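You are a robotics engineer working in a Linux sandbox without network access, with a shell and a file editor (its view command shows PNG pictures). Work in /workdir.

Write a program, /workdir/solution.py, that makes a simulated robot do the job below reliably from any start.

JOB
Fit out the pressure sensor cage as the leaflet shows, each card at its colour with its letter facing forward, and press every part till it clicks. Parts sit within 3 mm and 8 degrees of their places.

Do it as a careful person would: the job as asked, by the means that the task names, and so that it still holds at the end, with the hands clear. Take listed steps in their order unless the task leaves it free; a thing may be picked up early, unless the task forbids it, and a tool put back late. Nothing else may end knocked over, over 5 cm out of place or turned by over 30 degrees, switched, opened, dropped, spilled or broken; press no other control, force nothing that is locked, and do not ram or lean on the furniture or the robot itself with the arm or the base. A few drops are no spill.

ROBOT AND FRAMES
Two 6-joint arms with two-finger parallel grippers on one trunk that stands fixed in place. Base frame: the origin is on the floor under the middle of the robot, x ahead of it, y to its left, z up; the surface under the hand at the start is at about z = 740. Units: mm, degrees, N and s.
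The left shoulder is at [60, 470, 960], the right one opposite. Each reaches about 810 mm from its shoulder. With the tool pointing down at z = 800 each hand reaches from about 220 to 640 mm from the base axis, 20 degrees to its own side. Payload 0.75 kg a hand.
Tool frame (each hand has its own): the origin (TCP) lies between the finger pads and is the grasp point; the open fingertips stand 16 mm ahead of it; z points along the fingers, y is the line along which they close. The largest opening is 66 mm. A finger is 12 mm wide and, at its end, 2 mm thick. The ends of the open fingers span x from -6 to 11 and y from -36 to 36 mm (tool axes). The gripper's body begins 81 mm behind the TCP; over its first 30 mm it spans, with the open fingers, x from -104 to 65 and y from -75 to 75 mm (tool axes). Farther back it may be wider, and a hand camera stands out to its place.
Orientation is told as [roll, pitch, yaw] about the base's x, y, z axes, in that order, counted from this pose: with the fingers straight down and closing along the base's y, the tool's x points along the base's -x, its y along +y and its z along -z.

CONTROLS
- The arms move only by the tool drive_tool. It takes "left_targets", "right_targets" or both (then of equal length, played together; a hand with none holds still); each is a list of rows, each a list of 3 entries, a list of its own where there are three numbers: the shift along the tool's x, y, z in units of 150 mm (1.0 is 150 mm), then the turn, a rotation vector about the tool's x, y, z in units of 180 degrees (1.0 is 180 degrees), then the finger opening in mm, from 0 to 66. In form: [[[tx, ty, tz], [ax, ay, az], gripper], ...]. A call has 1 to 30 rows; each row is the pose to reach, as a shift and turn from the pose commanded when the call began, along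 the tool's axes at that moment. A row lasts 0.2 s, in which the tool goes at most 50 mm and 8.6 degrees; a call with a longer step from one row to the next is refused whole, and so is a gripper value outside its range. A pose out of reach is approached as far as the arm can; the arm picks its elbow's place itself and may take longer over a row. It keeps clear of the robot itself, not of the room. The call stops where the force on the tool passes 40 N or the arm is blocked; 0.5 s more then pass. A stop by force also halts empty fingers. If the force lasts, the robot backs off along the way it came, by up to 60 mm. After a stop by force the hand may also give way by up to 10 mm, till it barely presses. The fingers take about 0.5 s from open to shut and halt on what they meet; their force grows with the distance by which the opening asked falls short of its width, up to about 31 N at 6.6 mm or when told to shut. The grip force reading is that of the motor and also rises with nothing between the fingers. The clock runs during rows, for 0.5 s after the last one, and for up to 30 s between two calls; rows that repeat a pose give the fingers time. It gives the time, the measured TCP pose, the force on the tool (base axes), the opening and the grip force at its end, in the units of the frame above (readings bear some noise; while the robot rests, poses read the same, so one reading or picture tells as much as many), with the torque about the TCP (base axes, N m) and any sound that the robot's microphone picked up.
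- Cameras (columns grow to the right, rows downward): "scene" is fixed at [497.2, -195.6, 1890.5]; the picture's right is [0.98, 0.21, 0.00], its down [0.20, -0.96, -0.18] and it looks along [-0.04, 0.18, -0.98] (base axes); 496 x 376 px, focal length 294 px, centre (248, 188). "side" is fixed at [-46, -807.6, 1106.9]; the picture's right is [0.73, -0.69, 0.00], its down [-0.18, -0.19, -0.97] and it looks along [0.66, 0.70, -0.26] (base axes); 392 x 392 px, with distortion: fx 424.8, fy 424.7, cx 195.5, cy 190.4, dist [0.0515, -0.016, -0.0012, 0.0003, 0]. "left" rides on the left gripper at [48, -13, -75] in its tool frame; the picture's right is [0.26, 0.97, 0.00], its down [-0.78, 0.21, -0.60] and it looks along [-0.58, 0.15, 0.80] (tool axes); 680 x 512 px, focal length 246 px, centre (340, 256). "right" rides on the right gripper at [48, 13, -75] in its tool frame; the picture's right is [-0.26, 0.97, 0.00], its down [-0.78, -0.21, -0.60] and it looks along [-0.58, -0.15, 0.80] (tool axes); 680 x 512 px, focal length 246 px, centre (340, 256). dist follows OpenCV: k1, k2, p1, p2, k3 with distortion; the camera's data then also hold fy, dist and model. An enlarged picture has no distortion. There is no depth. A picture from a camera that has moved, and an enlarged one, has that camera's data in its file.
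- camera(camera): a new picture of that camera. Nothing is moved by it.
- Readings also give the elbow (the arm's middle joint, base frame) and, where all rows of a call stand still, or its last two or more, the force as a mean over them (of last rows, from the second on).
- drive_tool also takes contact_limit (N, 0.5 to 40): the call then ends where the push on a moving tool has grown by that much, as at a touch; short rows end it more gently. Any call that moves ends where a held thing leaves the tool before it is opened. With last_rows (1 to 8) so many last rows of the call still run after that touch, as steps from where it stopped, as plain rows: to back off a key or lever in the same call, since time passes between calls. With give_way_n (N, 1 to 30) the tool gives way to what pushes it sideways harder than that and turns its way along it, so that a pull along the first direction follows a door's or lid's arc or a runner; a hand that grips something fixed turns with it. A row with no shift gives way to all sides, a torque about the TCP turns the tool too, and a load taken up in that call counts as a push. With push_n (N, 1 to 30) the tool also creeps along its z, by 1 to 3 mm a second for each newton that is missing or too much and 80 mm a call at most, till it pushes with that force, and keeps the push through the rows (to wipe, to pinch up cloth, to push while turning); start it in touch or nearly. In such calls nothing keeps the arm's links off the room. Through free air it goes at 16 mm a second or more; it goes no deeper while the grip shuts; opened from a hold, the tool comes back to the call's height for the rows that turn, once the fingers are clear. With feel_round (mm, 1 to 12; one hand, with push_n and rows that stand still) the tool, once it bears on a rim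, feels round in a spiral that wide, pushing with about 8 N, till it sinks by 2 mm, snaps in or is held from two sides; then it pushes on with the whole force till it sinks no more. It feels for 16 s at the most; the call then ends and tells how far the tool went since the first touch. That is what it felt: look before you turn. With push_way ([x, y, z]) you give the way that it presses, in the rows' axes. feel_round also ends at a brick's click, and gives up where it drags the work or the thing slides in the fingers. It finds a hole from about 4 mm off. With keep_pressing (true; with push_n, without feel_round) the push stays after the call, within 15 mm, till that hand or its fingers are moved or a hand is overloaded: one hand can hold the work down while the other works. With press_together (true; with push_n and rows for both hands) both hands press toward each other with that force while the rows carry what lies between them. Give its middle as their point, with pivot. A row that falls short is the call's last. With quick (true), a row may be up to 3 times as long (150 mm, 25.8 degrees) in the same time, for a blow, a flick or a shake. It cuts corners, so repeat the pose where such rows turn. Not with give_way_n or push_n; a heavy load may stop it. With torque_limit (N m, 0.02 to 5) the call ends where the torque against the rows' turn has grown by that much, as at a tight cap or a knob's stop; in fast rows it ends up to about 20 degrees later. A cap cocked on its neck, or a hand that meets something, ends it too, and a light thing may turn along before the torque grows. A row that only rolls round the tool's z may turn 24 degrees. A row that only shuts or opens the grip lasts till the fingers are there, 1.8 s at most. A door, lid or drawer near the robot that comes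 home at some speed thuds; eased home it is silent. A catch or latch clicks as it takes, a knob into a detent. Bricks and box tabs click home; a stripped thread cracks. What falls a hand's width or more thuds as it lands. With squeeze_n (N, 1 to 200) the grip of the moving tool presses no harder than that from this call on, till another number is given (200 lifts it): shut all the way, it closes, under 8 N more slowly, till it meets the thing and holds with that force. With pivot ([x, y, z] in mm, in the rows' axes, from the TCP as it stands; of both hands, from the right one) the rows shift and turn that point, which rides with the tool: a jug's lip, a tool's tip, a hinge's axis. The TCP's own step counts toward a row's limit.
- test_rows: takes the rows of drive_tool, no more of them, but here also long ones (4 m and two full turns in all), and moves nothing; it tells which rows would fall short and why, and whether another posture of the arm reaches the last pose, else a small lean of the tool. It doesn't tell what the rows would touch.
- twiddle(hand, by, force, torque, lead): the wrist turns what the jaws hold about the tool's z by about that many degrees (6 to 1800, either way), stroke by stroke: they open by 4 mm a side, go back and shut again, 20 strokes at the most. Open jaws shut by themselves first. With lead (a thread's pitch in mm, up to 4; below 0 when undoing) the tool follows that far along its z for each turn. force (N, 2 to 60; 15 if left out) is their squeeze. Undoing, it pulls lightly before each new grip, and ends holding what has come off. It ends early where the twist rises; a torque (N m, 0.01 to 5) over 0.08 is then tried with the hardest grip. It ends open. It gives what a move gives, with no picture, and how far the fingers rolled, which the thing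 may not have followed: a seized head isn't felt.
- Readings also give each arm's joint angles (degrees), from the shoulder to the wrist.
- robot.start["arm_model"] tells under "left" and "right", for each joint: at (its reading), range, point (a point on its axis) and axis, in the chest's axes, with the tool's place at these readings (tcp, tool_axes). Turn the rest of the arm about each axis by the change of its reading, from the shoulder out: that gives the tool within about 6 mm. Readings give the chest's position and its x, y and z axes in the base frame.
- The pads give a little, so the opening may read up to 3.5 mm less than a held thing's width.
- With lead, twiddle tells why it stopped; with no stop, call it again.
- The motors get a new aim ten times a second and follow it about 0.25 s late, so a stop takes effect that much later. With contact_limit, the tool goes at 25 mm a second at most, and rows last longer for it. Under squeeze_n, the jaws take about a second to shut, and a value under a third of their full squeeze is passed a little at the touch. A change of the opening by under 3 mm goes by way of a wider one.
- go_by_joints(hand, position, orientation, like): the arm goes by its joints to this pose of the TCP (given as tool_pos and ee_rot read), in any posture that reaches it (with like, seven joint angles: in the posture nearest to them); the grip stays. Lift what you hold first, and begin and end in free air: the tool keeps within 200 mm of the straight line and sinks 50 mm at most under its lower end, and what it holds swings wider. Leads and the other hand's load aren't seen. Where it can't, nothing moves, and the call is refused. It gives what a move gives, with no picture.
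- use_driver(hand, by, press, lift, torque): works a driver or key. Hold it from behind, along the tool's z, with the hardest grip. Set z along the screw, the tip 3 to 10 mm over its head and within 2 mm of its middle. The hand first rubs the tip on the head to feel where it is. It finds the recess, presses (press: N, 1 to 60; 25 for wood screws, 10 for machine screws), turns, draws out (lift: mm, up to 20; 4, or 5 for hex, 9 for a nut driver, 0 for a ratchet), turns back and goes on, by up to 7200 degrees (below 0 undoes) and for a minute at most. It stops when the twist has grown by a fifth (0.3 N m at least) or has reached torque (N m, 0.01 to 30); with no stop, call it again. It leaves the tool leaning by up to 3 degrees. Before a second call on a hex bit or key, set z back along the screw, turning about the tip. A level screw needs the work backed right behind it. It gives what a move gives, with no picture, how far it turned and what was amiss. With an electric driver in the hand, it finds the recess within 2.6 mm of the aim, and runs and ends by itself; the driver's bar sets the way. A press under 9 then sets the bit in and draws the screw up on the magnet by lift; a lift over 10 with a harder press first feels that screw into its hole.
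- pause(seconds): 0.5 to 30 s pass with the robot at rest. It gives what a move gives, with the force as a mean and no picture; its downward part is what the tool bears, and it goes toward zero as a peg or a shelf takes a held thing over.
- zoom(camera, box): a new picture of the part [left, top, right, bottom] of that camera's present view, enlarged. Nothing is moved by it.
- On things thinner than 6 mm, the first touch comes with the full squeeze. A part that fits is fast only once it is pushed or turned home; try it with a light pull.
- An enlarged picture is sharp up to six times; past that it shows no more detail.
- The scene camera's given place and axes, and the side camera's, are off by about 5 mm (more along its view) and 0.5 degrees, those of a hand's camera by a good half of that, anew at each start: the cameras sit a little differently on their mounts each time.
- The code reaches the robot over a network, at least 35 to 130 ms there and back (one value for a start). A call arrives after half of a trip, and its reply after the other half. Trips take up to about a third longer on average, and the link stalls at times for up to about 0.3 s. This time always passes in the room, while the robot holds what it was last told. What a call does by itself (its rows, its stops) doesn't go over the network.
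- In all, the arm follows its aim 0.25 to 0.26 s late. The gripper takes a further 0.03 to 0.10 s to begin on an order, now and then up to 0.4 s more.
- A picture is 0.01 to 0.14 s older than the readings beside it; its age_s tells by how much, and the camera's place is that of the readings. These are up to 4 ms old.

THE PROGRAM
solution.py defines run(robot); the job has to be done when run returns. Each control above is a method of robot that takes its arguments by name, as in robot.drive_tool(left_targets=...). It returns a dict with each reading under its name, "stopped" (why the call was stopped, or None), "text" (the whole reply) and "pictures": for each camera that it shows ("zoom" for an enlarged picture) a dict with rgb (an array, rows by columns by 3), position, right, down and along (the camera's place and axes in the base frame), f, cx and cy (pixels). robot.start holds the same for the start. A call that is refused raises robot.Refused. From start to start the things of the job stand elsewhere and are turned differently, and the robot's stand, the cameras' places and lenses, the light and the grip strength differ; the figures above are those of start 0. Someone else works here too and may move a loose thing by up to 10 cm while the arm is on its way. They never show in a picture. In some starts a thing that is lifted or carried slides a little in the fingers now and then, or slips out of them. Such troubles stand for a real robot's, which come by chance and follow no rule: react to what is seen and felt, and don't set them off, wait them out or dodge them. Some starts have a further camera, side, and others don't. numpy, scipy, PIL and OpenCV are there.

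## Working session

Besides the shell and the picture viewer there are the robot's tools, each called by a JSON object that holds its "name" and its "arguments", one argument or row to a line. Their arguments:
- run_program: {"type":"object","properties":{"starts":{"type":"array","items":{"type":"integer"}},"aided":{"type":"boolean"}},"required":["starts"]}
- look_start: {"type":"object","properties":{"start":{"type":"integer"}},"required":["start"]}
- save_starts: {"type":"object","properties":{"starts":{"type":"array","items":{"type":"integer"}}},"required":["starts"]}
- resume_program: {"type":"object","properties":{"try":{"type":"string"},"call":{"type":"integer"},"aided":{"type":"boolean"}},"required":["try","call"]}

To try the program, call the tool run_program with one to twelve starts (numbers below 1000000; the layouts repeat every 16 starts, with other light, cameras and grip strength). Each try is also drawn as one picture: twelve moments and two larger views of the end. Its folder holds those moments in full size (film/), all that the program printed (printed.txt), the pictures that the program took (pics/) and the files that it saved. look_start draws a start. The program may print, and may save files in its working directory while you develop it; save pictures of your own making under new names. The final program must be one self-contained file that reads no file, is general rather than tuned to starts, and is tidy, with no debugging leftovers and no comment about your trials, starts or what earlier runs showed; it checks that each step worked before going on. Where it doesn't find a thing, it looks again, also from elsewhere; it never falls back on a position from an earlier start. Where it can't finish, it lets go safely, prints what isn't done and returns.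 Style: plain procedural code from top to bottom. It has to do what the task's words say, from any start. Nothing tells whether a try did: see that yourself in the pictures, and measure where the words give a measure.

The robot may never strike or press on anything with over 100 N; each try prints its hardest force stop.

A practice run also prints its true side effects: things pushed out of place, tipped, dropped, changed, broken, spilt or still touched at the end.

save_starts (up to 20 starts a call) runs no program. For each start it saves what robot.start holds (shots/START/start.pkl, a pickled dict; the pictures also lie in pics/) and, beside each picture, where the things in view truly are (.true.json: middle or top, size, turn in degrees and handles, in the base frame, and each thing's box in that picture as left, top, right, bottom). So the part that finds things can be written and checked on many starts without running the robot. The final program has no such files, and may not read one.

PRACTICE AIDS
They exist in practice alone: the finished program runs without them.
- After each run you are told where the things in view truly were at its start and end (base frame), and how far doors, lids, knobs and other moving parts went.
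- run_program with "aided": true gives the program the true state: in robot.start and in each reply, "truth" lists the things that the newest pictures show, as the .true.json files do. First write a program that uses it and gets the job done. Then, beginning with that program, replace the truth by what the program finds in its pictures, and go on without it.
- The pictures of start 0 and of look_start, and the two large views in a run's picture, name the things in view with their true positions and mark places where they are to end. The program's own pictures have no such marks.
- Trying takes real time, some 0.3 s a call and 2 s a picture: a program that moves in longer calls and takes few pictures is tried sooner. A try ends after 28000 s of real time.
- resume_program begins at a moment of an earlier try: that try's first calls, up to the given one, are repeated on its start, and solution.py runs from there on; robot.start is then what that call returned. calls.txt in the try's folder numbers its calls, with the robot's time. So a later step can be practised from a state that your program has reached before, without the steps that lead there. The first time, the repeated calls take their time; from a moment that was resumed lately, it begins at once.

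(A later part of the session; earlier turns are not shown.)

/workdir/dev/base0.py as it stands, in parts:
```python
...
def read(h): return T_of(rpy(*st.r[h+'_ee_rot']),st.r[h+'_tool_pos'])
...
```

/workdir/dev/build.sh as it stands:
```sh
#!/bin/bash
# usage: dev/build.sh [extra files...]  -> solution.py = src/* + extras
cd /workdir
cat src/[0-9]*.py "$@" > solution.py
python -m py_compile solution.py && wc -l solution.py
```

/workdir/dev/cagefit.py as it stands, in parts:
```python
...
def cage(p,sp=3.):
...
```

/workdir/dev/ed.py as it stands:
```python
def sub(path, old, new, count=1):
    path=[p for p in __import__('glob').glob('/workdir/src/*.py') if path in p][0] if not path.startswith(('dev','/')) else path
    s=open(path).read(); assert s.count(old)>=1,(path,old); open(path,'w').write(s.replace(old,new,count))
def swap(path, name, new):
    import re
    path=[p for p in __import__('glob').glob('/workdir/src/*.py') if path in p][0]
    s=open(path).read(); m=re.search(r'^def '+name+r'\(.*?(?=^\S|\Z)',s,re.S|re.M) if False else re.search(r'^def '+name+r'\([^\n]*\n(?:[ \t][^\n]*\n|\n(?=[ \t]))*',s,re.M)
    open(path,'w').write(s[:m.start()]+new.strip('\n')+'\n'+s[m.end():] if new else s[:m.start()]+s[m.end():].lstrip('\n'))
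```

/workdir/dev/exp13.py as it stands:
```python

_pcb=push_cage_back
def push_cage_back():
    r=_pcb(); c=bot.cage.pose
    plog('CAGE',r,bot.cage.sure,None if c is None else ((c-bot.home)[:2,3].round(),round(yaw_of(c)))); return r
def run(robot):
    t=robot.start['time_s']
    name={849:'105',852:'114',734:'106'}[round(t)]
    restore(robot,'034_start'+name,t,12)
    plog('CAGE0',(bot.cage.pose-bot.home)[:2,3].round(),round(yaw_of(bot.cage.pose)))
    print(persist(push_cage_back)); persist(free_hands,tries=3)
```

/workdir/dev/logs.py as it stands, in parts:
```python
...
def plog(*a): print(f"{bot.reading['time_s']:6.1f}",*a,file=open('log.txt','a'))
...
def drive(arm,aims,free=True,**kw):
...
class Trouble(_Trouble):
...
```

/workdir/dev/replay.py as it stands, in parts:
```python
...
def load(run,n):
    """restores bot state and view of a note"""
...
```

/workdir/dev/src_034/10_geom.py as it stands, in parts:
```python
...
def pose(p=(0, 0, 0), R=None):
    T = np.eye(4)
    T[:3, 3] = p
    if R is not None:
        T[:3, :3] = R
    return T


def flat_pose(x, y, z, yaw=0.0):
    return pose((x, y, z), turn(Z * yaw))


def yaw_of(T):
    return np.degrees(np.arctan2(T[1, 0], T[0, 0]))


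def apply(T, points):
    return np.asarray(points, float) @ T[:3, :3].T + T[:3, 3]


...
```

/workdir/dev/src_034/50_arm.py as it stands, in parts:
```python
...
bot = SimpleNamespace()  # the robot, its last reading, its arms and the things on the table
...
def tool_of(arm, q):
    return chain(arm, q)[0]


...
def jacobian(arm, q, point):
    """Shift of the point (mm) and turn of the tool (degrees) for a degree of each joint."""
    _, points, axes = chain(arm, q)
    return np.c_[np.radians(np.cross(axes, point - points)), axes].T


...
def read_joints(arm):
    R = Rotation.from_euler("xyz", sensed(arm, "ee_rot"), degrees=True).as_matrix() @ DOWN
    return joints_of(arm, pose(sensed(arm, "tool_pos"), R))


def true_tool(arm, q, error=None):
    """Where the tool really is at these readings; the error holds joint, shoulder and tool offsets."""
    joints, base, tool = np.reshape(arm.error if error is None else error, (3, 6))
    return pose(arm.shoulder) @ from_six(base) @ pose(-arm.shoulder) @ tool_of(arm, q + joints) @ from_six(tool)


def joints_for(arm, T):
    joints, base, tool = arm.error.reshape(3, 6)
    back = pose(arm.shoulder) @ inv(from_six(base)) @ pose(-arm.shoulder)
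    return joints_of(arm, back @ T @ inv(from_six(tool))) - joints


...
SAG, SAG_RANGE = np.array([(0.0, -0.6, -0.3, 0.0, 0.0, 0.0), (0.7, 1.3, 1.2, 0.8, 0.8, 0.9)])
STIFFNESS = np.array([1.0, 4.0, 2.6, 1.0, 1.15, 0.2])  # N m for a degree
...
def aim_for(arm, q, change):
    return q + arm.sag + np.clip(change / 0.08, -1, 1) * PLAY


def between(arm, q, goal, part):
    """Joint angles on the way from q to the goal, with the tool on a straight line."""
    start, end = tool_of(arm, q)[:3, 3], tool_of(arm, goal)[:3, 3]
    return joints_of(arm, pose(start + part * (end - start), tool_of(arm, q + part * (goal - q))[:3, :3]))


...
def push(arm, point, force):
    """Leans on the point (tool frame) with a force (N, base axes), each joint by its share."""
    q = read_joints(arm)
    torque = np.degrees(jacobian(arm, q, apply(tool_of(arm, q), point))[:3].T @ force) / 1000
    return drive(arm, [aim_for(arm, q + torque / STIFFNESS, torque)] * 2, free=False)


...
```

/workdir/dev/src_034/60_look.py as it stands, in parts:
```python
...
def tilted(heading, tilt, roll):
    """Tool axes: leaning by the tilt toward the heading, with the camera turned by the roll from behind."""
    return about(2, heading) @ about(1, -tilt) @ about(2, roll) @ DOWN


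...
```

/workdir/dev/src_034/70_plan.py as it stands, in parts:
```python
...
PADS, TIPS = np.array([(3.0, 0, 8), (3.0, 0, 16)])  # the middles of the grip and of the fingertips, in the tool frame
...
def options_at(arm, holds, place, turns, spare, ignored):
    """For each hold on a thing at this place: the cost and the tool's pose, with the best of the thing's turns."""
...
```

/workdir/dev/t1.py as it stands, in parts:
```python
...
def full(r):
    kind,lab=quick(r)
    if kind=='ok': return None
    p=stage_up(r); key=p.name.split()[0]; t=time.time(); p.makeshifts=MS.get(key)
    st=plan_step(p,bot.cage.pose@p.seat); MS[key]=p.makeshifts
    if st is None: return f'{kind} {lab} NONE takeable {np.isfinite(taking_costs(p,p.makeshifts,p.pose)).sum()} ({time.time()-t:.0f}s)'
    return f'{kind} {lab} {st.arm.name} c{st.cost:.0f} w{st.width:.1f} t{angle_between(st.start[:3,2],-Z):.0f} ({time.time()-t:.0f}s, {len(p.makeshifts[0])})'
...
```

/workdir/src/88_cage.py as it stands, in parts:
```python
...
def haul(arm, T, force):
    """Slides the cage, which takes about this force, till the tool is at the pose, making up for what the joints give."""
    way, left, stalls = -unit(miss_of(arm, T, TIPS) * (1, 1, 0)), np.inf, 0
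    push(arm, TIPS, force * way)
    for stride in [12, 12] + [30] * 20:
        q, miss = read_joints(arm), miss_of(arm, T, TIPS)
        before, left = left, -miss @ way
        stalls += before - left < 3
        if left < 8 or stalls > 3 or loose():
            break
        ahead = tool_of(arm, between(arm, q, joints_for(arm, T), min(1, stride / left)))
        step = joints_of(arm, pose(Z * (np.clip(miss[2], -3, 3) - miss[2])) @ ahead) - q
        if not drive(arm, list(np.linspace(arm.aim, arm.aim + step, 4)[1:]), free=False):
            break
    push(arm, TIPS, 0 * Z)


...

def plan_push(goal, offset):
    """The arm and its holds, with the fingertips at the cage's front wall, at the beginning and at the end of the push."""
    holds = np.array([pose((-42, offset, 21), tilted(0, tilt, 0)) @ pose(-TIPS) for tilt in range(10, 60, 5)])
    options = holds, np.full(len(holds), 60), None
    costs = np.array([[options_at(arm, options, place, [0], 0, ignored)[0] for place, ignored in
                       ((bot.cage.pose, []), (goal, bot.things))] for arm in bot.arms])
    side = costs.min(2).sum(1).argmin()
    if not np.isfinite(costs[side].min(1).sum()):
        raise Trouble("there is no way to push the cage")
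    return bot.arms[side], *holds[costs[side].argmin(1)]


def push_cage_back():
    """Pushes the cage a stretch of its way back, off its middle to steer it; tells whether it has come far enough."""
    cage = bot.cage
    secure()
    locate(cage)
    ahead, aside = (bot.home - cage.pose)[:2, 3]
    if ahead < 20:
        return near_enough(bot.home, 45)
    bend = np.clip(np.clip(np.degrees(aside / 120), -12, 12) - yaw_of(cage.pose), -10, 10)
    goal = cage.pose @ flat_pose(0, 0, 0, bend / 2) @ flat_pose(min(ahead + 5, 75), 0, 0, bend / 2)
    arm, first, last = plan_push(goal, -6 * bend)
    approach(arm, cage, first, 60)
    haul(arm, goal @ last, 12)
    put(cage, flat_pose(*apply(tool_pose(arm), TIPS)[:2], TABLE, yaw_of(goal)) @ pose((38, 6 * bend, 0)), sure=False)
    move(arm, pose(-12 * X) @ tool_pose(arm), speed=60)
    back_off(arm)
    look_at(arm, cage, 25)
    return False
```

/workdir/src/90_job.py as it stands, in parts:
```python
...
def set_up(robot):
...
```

```bash
cd /workdir && cat > dev/haul.py <<'E'
import sys,pickle,glob
exec(open('dev/lib.py').read())
np.set_printoptions(precision=1,suppress=True,linewidth=200)
run,src=sys.argv[1:3]
first=pickle.load(open('shots/8/start.pkl','rb')); set_up(SimpleNamespace(start=first))
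for arm in bot.arms:
    s=pickle.load(open(f'runs/{src}/sights_{arm.name}.pkl','rb')); arm.shoulder,arm.links,arm.mount,arm.error=s['shoulder'],s['links'],s['mount'],s['error']
f=open(f'runs/{run}/joints.pkl','rb'); R=[]
while True:
    try: R.append(pickle.load(f))
    except EOFError: break
for i,(name,a0,q0,aims,a1,q1,F,free,held,who) in enumerate(R):
    if who=='haul' or (i+1<len(R) and R[i+1][-1]=='haul') or (i+2<len(R) and R[i+2][-1]=='haul' and R[i+1][-1]!='haul'):
        arm=bot.arms[name=='right']; T=true_tool(arm,q1); A=true_tool(arm,a1-SAG)
        print(who[:6].ljust(6),name[0],'tip',apply(T,TIPS),'aim',apply(A,TIPS)-apply(T,TIPS),'tilt %.0f roll %.0f yaw %.0f'%(np.degrees(np.arctan2(T[0,2],-T[2,2])),np.degrees(np.arcsin(T[2,1])),np.degrees(np.arctan2(-T[0,1],T[1,1]))),'lag',a1-q1-SAG,'dq',q1-q0,'F',F)
E
OMP_NUM_THREADS=1 python dev/haul.py 036_start105 034_start105
```

```text
move   l tip [301.8  58.3 761.3] aim [ 2.7  2.7 -1. ] tilt 19 roll 0 yaw 17 lag [ 0.3  0.   0.3  0.5 -0.2 -0.6] dq [ 0.7  2.  -0.2  0.6 -2.1  0.1] F [0.1 0.7 1.5]
push   l tip [307.7  61.2 761.1] aim [43.7 22.4 13.8] tilt 19 roll -0 yaw 17 lag [ 5.3 -1.2 -0.5  1.6  0.8 -0.3] dq [ 0.6 -0.   0.2  0.8 -0.4  0. ] F [-12.2  -5.7  -1.6]
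haul   l tip [319.3  68.6 761.5] aim [43.1 20.2 13.4] tilt 18 roll 1 yaw 15 lag [ 5.2 -0.9 -1.   1.4  0.6 -0.5] dq [ 2.2 -0.1 -0.3 -1.9  0.   5.2] F [-16.2  -0.8   2.8]
haul   l tip [335.   74.8 764.3] aim [38.7 18.6 10.6] tilt 16 roll 1 yaw 15 lag [ 4.6 -0.6 -1.   1.3  0.2 -0.1] dq [ 2.7 -0.  -1.  -2.1  0.2  4.6] F [-17.3   1.3   5.1]
haul   l tip [367.8  84.8 765.8] aim [34.9 18.7  7.2] tilt 13 roll 1 yaw 10 lag [ 4.2 -0.2 -1.1  1.  -0.1 -0.3] dq [ 5.8  0.8 -2.7 -5.8 -0.4 14.1] F [-13.6   1.4   1.6]
haul   l tip [372.9  83.3 765.8] aim [44.1 22.4  1.5] tilt 10 roll 1 yaw 6 lag [ 5.2  0.8 -1.6  1.3 -1.2 -0.8] dq [ 1.7  0.5 -1.4 -4.   0.1  8.4] F [-22.3   9.4  13.6]
haul   l tip [376.5  82.2 765.6] aim [ 2.4 -0.5  4.7] tilt 10 roll 1 yaw 6 lag [ 0.1 -0.5  0.1  0.3 -0.1 -0.3] dq [ 0.3  0.3 -0.6 -0.1 -0.1  0.4] F [-2.8  2.4  2.8]
move   l tip [376.2  82.2 762.8] aim [4.8 1.6 1.7] tilt 19 roll -0 yaw 3 lag [ 0.4  0.  -0.3  0.5  0.2 -0.1] dq [ 0.7  2.  -0.6  0.5 -1.8 -0.3] F [-1.3  2.   0.4]
push   l tip [382.   83.5 763.9] aim [41.4 20.1 20.1] tilt 20 roll -0 yaw 3 lag [ 4.7 -1.6 -0.9  1.8 -0.1 -0.5] dq [ 0.6  0.1 -0.3  0.4 -0.2  0.5] F [-11.3  -1.3  -2.6]
haul   l tip [393.1  79.7 772.9] aim [42.6 26.2 10.8] tilt 19 roll -0 yaw 2 lag [ 5.1 -0.3 -1.4  1.5  0.2  0.1] dq [ 1.2  0.1 -2.6 -2.3  1.4  4.6] F [-16.3   2.5   0.5]
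haul   l tip [404.5  78.5 764. ] aim [43.3 30.3  8.3] tilt 17 roll 0 yaw 0 lag [ 5.3 -0.3 -0.9  1.7 -0.2 -0.3] dq [ 1.5  2.6 -3.5 -2.6  1.2  5.1] F [-20.8   4.4   8.9]
haul   l tip [434.2  79.2 764.9] aim [43.1 38.6  5.5] tilt 14 roll 1 yaw -4 lag [ 5.6 -0.1 -0.7  1.7 -0.  -0.6] dq [ 4.1  3.6 -8.3 -6.7  4.7 13.2] F [-10.4  -3.4  -0.2]
haul   l tip [449.   80.1 764.9] aim [54.7 49.8 -0. ] tilt 9 roll 0 yaw -8 lag [ 7.   0.7 -1.2  1.9 -1.  -0.5] dq [ 3.   3.3 -7.3 -6.5  5.8 11.6] F [-25.5   6.6  17. ]
haul   l tip [454.8  80.5 765.5] aim [3.3 0.9 6.5] tilt 9 roll -0 yaw -8 lag [ 0.2 -0.6 -0.1  0.4  0.3  0.1] dq [ 0.6  0.5 -1.1 -0.6  0.3  1.1] F [-3.1  2.4 -0.8]
move   l tip [445.1  33.7 761.9] aim [6.1 1.3 3.9] tilt 19 roll 0 yaw -9 lag [ 0.5  0.1 -0.9 -0.1  0.6  0.6] dq [ 0.3  2.1 -1.5 -0.  -0.5  0.1] F [-2.6  3.7  0.8]
push   l tip [453.5  36.5 764.8] aim [44.1 20.6 26.7] tilt 20 roll -0 yaw -8 lag [ 4.1 -1.5 -1.6  1.8 -0.5 -0.2] dq [ 0.9 -0.  -0.5 -0.2 -0.2  0.6] F [-13.6   1.4  -1.1]
haul   l tip [477.4  37.  778.3] aim [32.  18.8 12. ] tilt 22 roll -2 yaw -7 lag [ 3.1 -0.3 -1.2  1.5 -0.4  0.3] dq [ 1.4  0.2 -2.3  1.7 -0.6 -0.9] F [-12.2   4.4   0.5]
move   l tip [462.4  21.2 761.5] aim [7.7 1.7 3.6] tilt 19 roll 0 yaw -10 lag [ 0.6  0.1 -0.7  0.2  0.   0.3] dq [ 0.4  2.2 -1.3 -0.  -0.7  0.2] F [-2.6  3.7  0.8]
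push   l tip [469.8  21.5 762.4] aim [47.2 25.1 29.6] tilt 20 roll -1 yaw -9 lag [ 4.5 -1.6 -1.9  1.5  0.   0.6] dq [ 0.5  0.   0.   0.4 -1.4 -0.5] F [-8.7 -3.  -1.3]
haul   l tip [482.9  19.  772.8] aim [45.9 26.2 19.5] tilt 23 roll -1 yaw -8 lag [ 4.2 -0.7 -1.4  2.4 -1.1  0. ] dq [ 0.   0.2 -1.6  3.  -0.2 -2.4] F [-16.4   4.1  -0.5]
haul   l tip [498.6  10.6 779.3] aim [41.8 32.5  1.3] tilt 28 roll -1 yaw -8 lag [ 4.4  0.8 -1.   2.2 -1.1  0.5] dq [-0.3  0.9 -1.5  4.9 -2.5 -4.1] F [-20.7   5.4  11.3]
nudge  l tip [485.4  16.4 760.9] aim [ 6.1  2.1 15.1] tilt 24 roll 0 yaw -7 lag [ 0.5 -1.7  0.7  0.1 -0.1  0.2] dq [ 0.1  0.   0.1 -0.3  0.3 -0.1] F [ 3.  -4.  -1.1]
push   l tip [492.2  18.6 762.4] aim [46.6 28.3 30.4] tilt 24 roll -0 yaw -7 lag [ 4.5 -2.2 -0.4  2.  -1.1 -0.3] dq [ 0.7  0.1 -0.4 -0.2 -0.5  0.4] F [-13.6   1.4  -2.6]
haul   l tip [506.6  17.  770. ] aim [43.8 28.1 23.2] tilt 29 roll -1 yaw -6 lag [ 4.1 -1.  -1.3  2.5 -0.5 -0.2] dq [ 0.1 -0.  -0.1  4.4 -2.2 -3.9] F [-15.    3.5  -0.3]
haul   l tip [528.4  14.1 778.7] aim [33.6 28.2  6.2] tilt 34 roll -1 yaw -5 lag [ 3.6 -0.  -0.4  1.8 -0.8  0. ] dq [ 0.2  1.3 -2.2  6.2 -1.8 -4.6] F [-14.7   4.    5.9]
```

View /workdir/runs/036_start105/film.png

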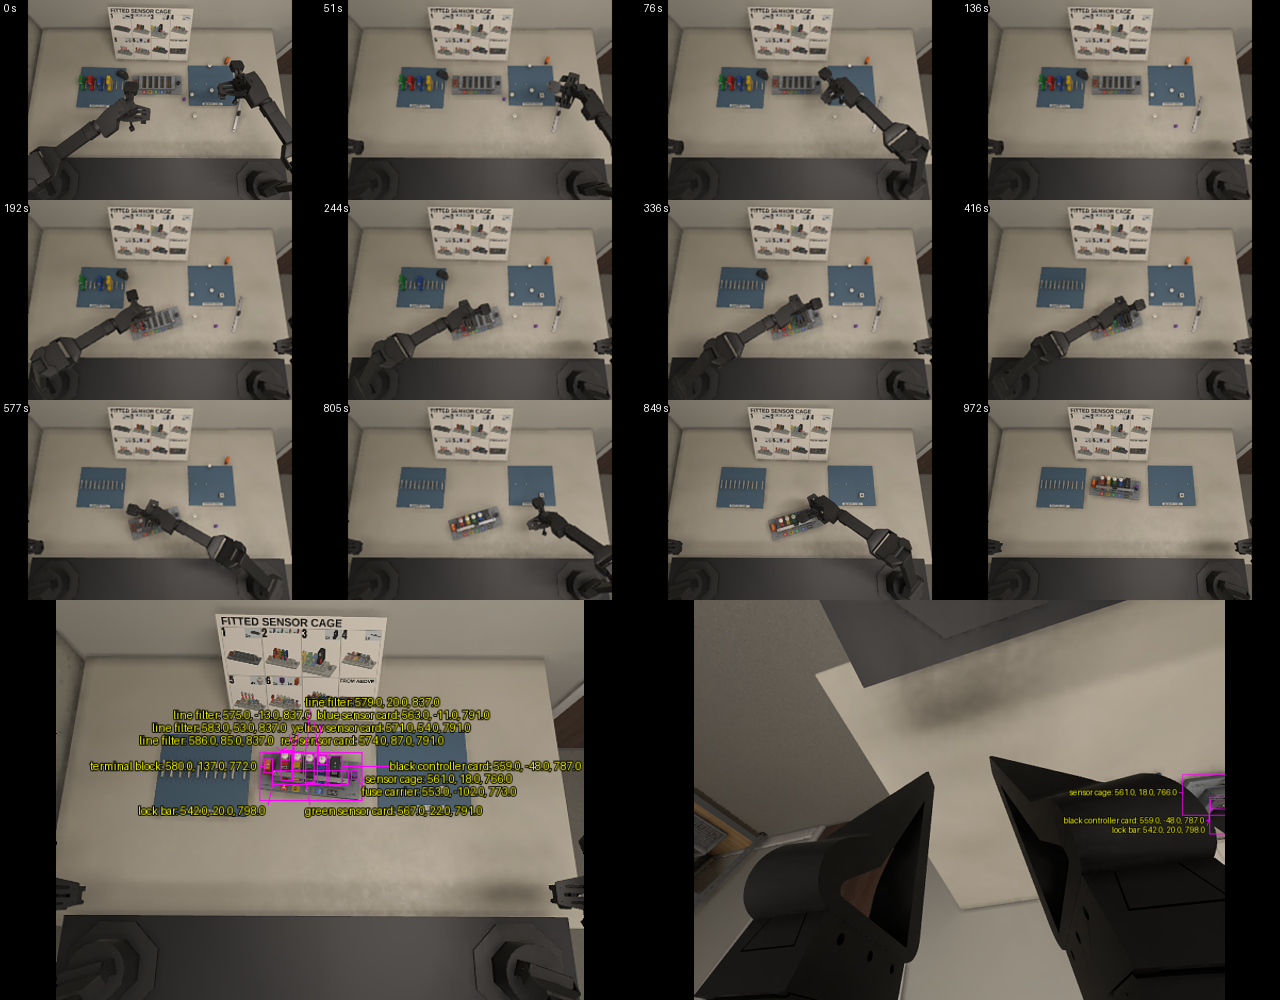

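```bash
cd /workdir && python - <<'E'
exec(open('dev/ed.py').read())
swap('50_','push','''def push(arm, point, force, toward=None):
    """Leans on the point (tool frame) with a force (N, base axes), each joint by its share.

    With toward (joint angles), the dead bands are taken up for a slide to there.
    """
    q = read_joints(arm)
    torque = np.degrees(jacobian(arm, q, apply(tool_of(arm, q), point))[:3].T @ force) / 1000
    return drive(arm, [aim_for(arm, q + torque / STIFFNESS, torque if toward is None else toward - q)] * 2, free=False)
''')
sub('88_','push(arm, TIPS, force * way)','push(arm, TIPS, force * way, between(arm, read_joints(arm), joints_for(arm, T), 0.3))')
swap('88_','plan_push','''def plan_push(goal, offset):
    """The arm and its holds, with the fingertips at the cage's front wall, at the beginning and at the end of the push.

    Steep fingers are avoided, as their flanks wedge on the wall's edge.
    """
    tilts = np.arange(10, 60, 5)
    holds = np.array([pose((-42, offset, 21), tilted(0, tilt, 0)) @ pose(-TIPS) for tilt in tilts])
    options = holds, np.full(len(holds), 60), None
    costs = np.array([[options_at(arm, options, place, [0], 0, ignored)[0] + 3 * np.maximum(30 - tilts, 0)
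                       for place, ignored in ((bot.cage.pose, []), (goal, bot.things))] for arm in bot.arms])
    side = costs.min(2).sum(1).argmin()
    if not np.isfinite(costs[side].min(1).sum()):
        raise Trouble("there is no way to push the cage")
    return bot.arms[side], *holds[costs[side].argmin(1)]
''')
sub('88_','flat_pose(min(ahead + 5, 75), 0, 0, bend / 2)','flat_pose(min(ahead + 8, 135 - 6 * abs(bend)), 0, 0, bend / 2)')
sub('88_','plan_push(goal, -6 * bend)','plan_push(goal, -5 * bend)')
sub('88_','pose((38, 6 * bend, 0))','pose((38, 5 * bend, 0))')
E
dev/build.sh dev/logs.py dev/resume.py dev/exp13.py
```

```text
2224 solution.py
```

{"name": "resume_program", "arguments": {
  "try": "034_start105",
  "call": 557
}}

```text
start 105: the program ran to its end; ended at 915 s after 61 calls; force stops 0; side effects: none; picture: runs/037_start105/film.png
truly, at the start (base frame, mm): sensor cage middle [578.0, 10.0, 766.0], turned -90.0 degrees; red sensor card middle [575.0, 373.0, 785.0], turned -92.0 degrees; yellow sensor card middle [572.0, 273.0, 785.0], turned -92.0 degrees; green sensor card middle [576.0, 423.0, 785.0], turned -92.0 degrees; blue sensor card middle [574.0, 323.0, 785.0], turned -92.0 degrees; black controller card middle [628.0, 206.0, 781.0], turned 152.0 degrees; lock bar middle [412.0, -435.0, 757.0], turned -18.0 degrees; line filter middle [516.0, -185.0, 765.0], turned 50.0 degrees; line filter middle [397.0, -196.0, 757.0], turned -122.0 degrees; line filter middle [541.0, -295.0, 765.0], turned 173.0 degrees; line filter middle [690.0, -292.0, 765.0], turned -177.0 degrees; terminal block middle [726.0, -398.0, 756.0], turned -109.0 degrees; fuse carrier middle [489.0, -141.0, 757.0], turned 20.0 degrees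; parts board middle [578.0, -300.0, 753.0], turned -90.0 degrees; parts board middle [564.0, 323.0, 750.0], turned -92.0 degrees
truly, at the end (base frame, mm): sensor cage middle [585.0, 17.0, 766.0], turned -99.0 degrees; red sensor card middle [601.0, 85.0, 791.0], turned -99.0 degrees; yellow sensor card middle [596.0, 52.0, 791.0], turned -99.0 degrees; green sensor card middle [591.0, 20.0, 791.0], turned -99.0 degrees; blue sensor card middle [586.0, -13.0, 791.0], turned -99.0 degrees; black controller card middle [581.0, -49.0, 787.0], turned -99.0 degrees; lock bar middle [567.0, 19.0, 798.0], turned 81.0 degrees; line filter middle [613.0, 83.0, 837.0], turned 159.0 degrees; line filter middle [598.0, -15.0, 837.0], turned -98.0 degrees; line filter middle [608.0, 50.0, 837.0], turned -157.0 degrees; line filter middle [603.0, 18.0, 837.0], turned -132.0 degrees; terminal block middle [609.0, 134.0, 772.0], turned -98.0 degrees; fuse carrier middle [572.0, -103.0, 773.0], turned 109.0 degrees
True
```

```bash
cd /workdir && OMP_NUM_THREADS=1 python dev/haul.py 037_start105 034_start105 | sed -E 's/ dq \[[^]]*\]//; s/ +/ /g'; grep -E "CAGE|heard|stopped|TROUBLE|reach" runs/037_start105/log.txt | cut -c1-120
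```

```text
move r tip [303.4 50.4 761.8] aim [ -1.7 -2.5 -13.8] tilt 24 roll -0 yaw 17 lag [-0.1 1.6 -0.5 0.8 -0.1 -0.8] F [-2.7 -3.5 0.4]
push r tip [312.6 51. 763.8] aim [ 41.3 -19.7 -5.4] tilt 24 roll 0 yaw 16 lag [-4.3 0.9 -0.3 -1.1 -0.6 -0.4] F [-13.7 -8.5 3. ]
haul r tip [321.3 55.8 763.5] aim [ 44.2 -21.5 -5.6] tilt 25 roll 0 yaw 15 lag [-4.4 0.9 -0.3 -1.9 -0.7 -0.2] F [-15.3 -8.5 2.2]
haul r tip [331.7 59. 763. ] aim [ 45.5 -22. -5.4] tilt 26 roll 0 yaw 13 lag [-4.6 1. -0.3 -1.8 -0.9 -0.3] F [-13.5 -6.7 1.8]
haul r tip [373.9 63.1 764.5] aim [ 32.6 -19.6 -7.7] tilt 29 roll 1 yaw 9 lag [-3.2 1.4 -0.9 -1.2 0.1 -0.5] F [-9.4 -5.1 1. ]
haul r tip [383.5 75.3 760.5] aim [ 33. -20.3 -6.9] tilt 30 roll -0 yaw 7 lag [-3.1 0.8 0.2 -1.8 -0.8 -0.1] F [-13. -7.2 0.5]
nudge l tip [381. 77.1 762.1] aim [ 5.3 -1.9 6.5] tilt 30 roll 0 yaw 3 lag [ 0.3 -0.4 -0.5 0.4 0.1 -0.1] F [-0.6 0.3 -0.1]
push l tip [387.6 79.3 762.8] aim [36.7 22.5 8.5] tilt 30 roll 0 yaw 3 lag [ 4.5 -0.1 -1.1 1.3 0.5 -0.4] F [-16.3 1.1 1.7]
haul l tip [396.6 78.2 761.9] aim [39.6 25.5 9.3] tilt 30 roll 0 yaw 1 lag [ 4.9 -0.3 -1. 1.5 0.3 -0.7] F [-16.1 2. 1.8]
haul l tip [408.5 80.1 761.1] aim [39.5 25.9 10.1] tilt 30 roll 0 yaw 0 lag [ 4.8 -0.3 -1.2 1.5 0.4 -0.5] F [-16.3 2. 0.7]
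haul l tip [435.9 83.9 759.7] aim [41.8 27.2 11.9] tilt 29 roll 1 yaw -3 lag [ 5. -0.3 -1.5 1.2 -0.1 -0.4] F [-14.5 3.7 0. ]
haul l tip [471.3 91.7 760.9] aim [35.5 22.7 12.9] tilt 30 roll 0 yaw -5 lag [ 4.1 -0.4 -1.3 1.2 -0.6 -0.6] F [-13.8 3.4 0.2]
move l tip [462.7 33.6 761.6] aim [5.2 0.1 4. ] tilt 29 roll -0 yaw -9 lag [ 0.3 -0. -0.6 0.3 0.2 -0. ] F [-1.7 2.3 0.4]
push l tip [471.1 37. 762.9] aim [37.2 22. 15.9] tilt 30 roll -0 yaw -9 lag [ 3.7 -0.6 -1.3 1.8 -0.1 -0.8] F [-15. 4.6 1.8]
haul l tip [479.4 32.5 763.2] aim [40.7 24.9 15.7] tilt 30 roll -0 yaw -9 lag [ 4.2 -0.5 -1.3 1.9 -0.5 -0.5] F [-17. 5.5 1.4]
haul l tip [489.6 29.5 763.1] aim [42.4 26.9 15.9] tilt 31 roll -0 yaw -9 lag [ 4.2 -0.3 -1.6 2.1 -0.3 -0.4] F [-17.5 5.4 2.1]
haul l tip [515.2 21.7 761.3] aim [46.4 33.1 17.7] tilt 33 roll 0 yaw -9 lag [ 4.7 -0.4 -1.6 2. -0.4 -0.2] F [-17.4 6.9 1.1]
haul l tip [540.6 21. 761.3] aim [46.8 36.5 19.1] tilt 35 roll 1 yaw -9 lag [ 4.9 -0.6 -1.4 1.8 -0.6 -0.3] F [-16.4 6.3 0.1]
 849.0 CAGE0 [-218.    6.] 17
 872.0 CAGE False True (array([-150.,   21.]), 4)
 894.5 CAGE False True (array([-72.,  19.]), -9)
 910.3 CAGE False True (array([6., 7.]), -9)
 910.3 CAGE True True (array([6., 7.]), -9)
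```

```bash
cd /workdir && cat >> dev/logs.py <<'E'
_pcb=push_cage_back
def push_cage_back():
    r=_pcb(); c=bot.cage.pose
    plog('CAGE',r,bot.cage.sure,None if c is None else ((c-bot.home)[:2,3].round(),round(yaw_of(c)))); return r
E
sed -i '/^_pcb=push_cage_back/,+3d' dev/exp13.py; dev/build.sh dev/logs.py
```

```text
2192 solution.py
```

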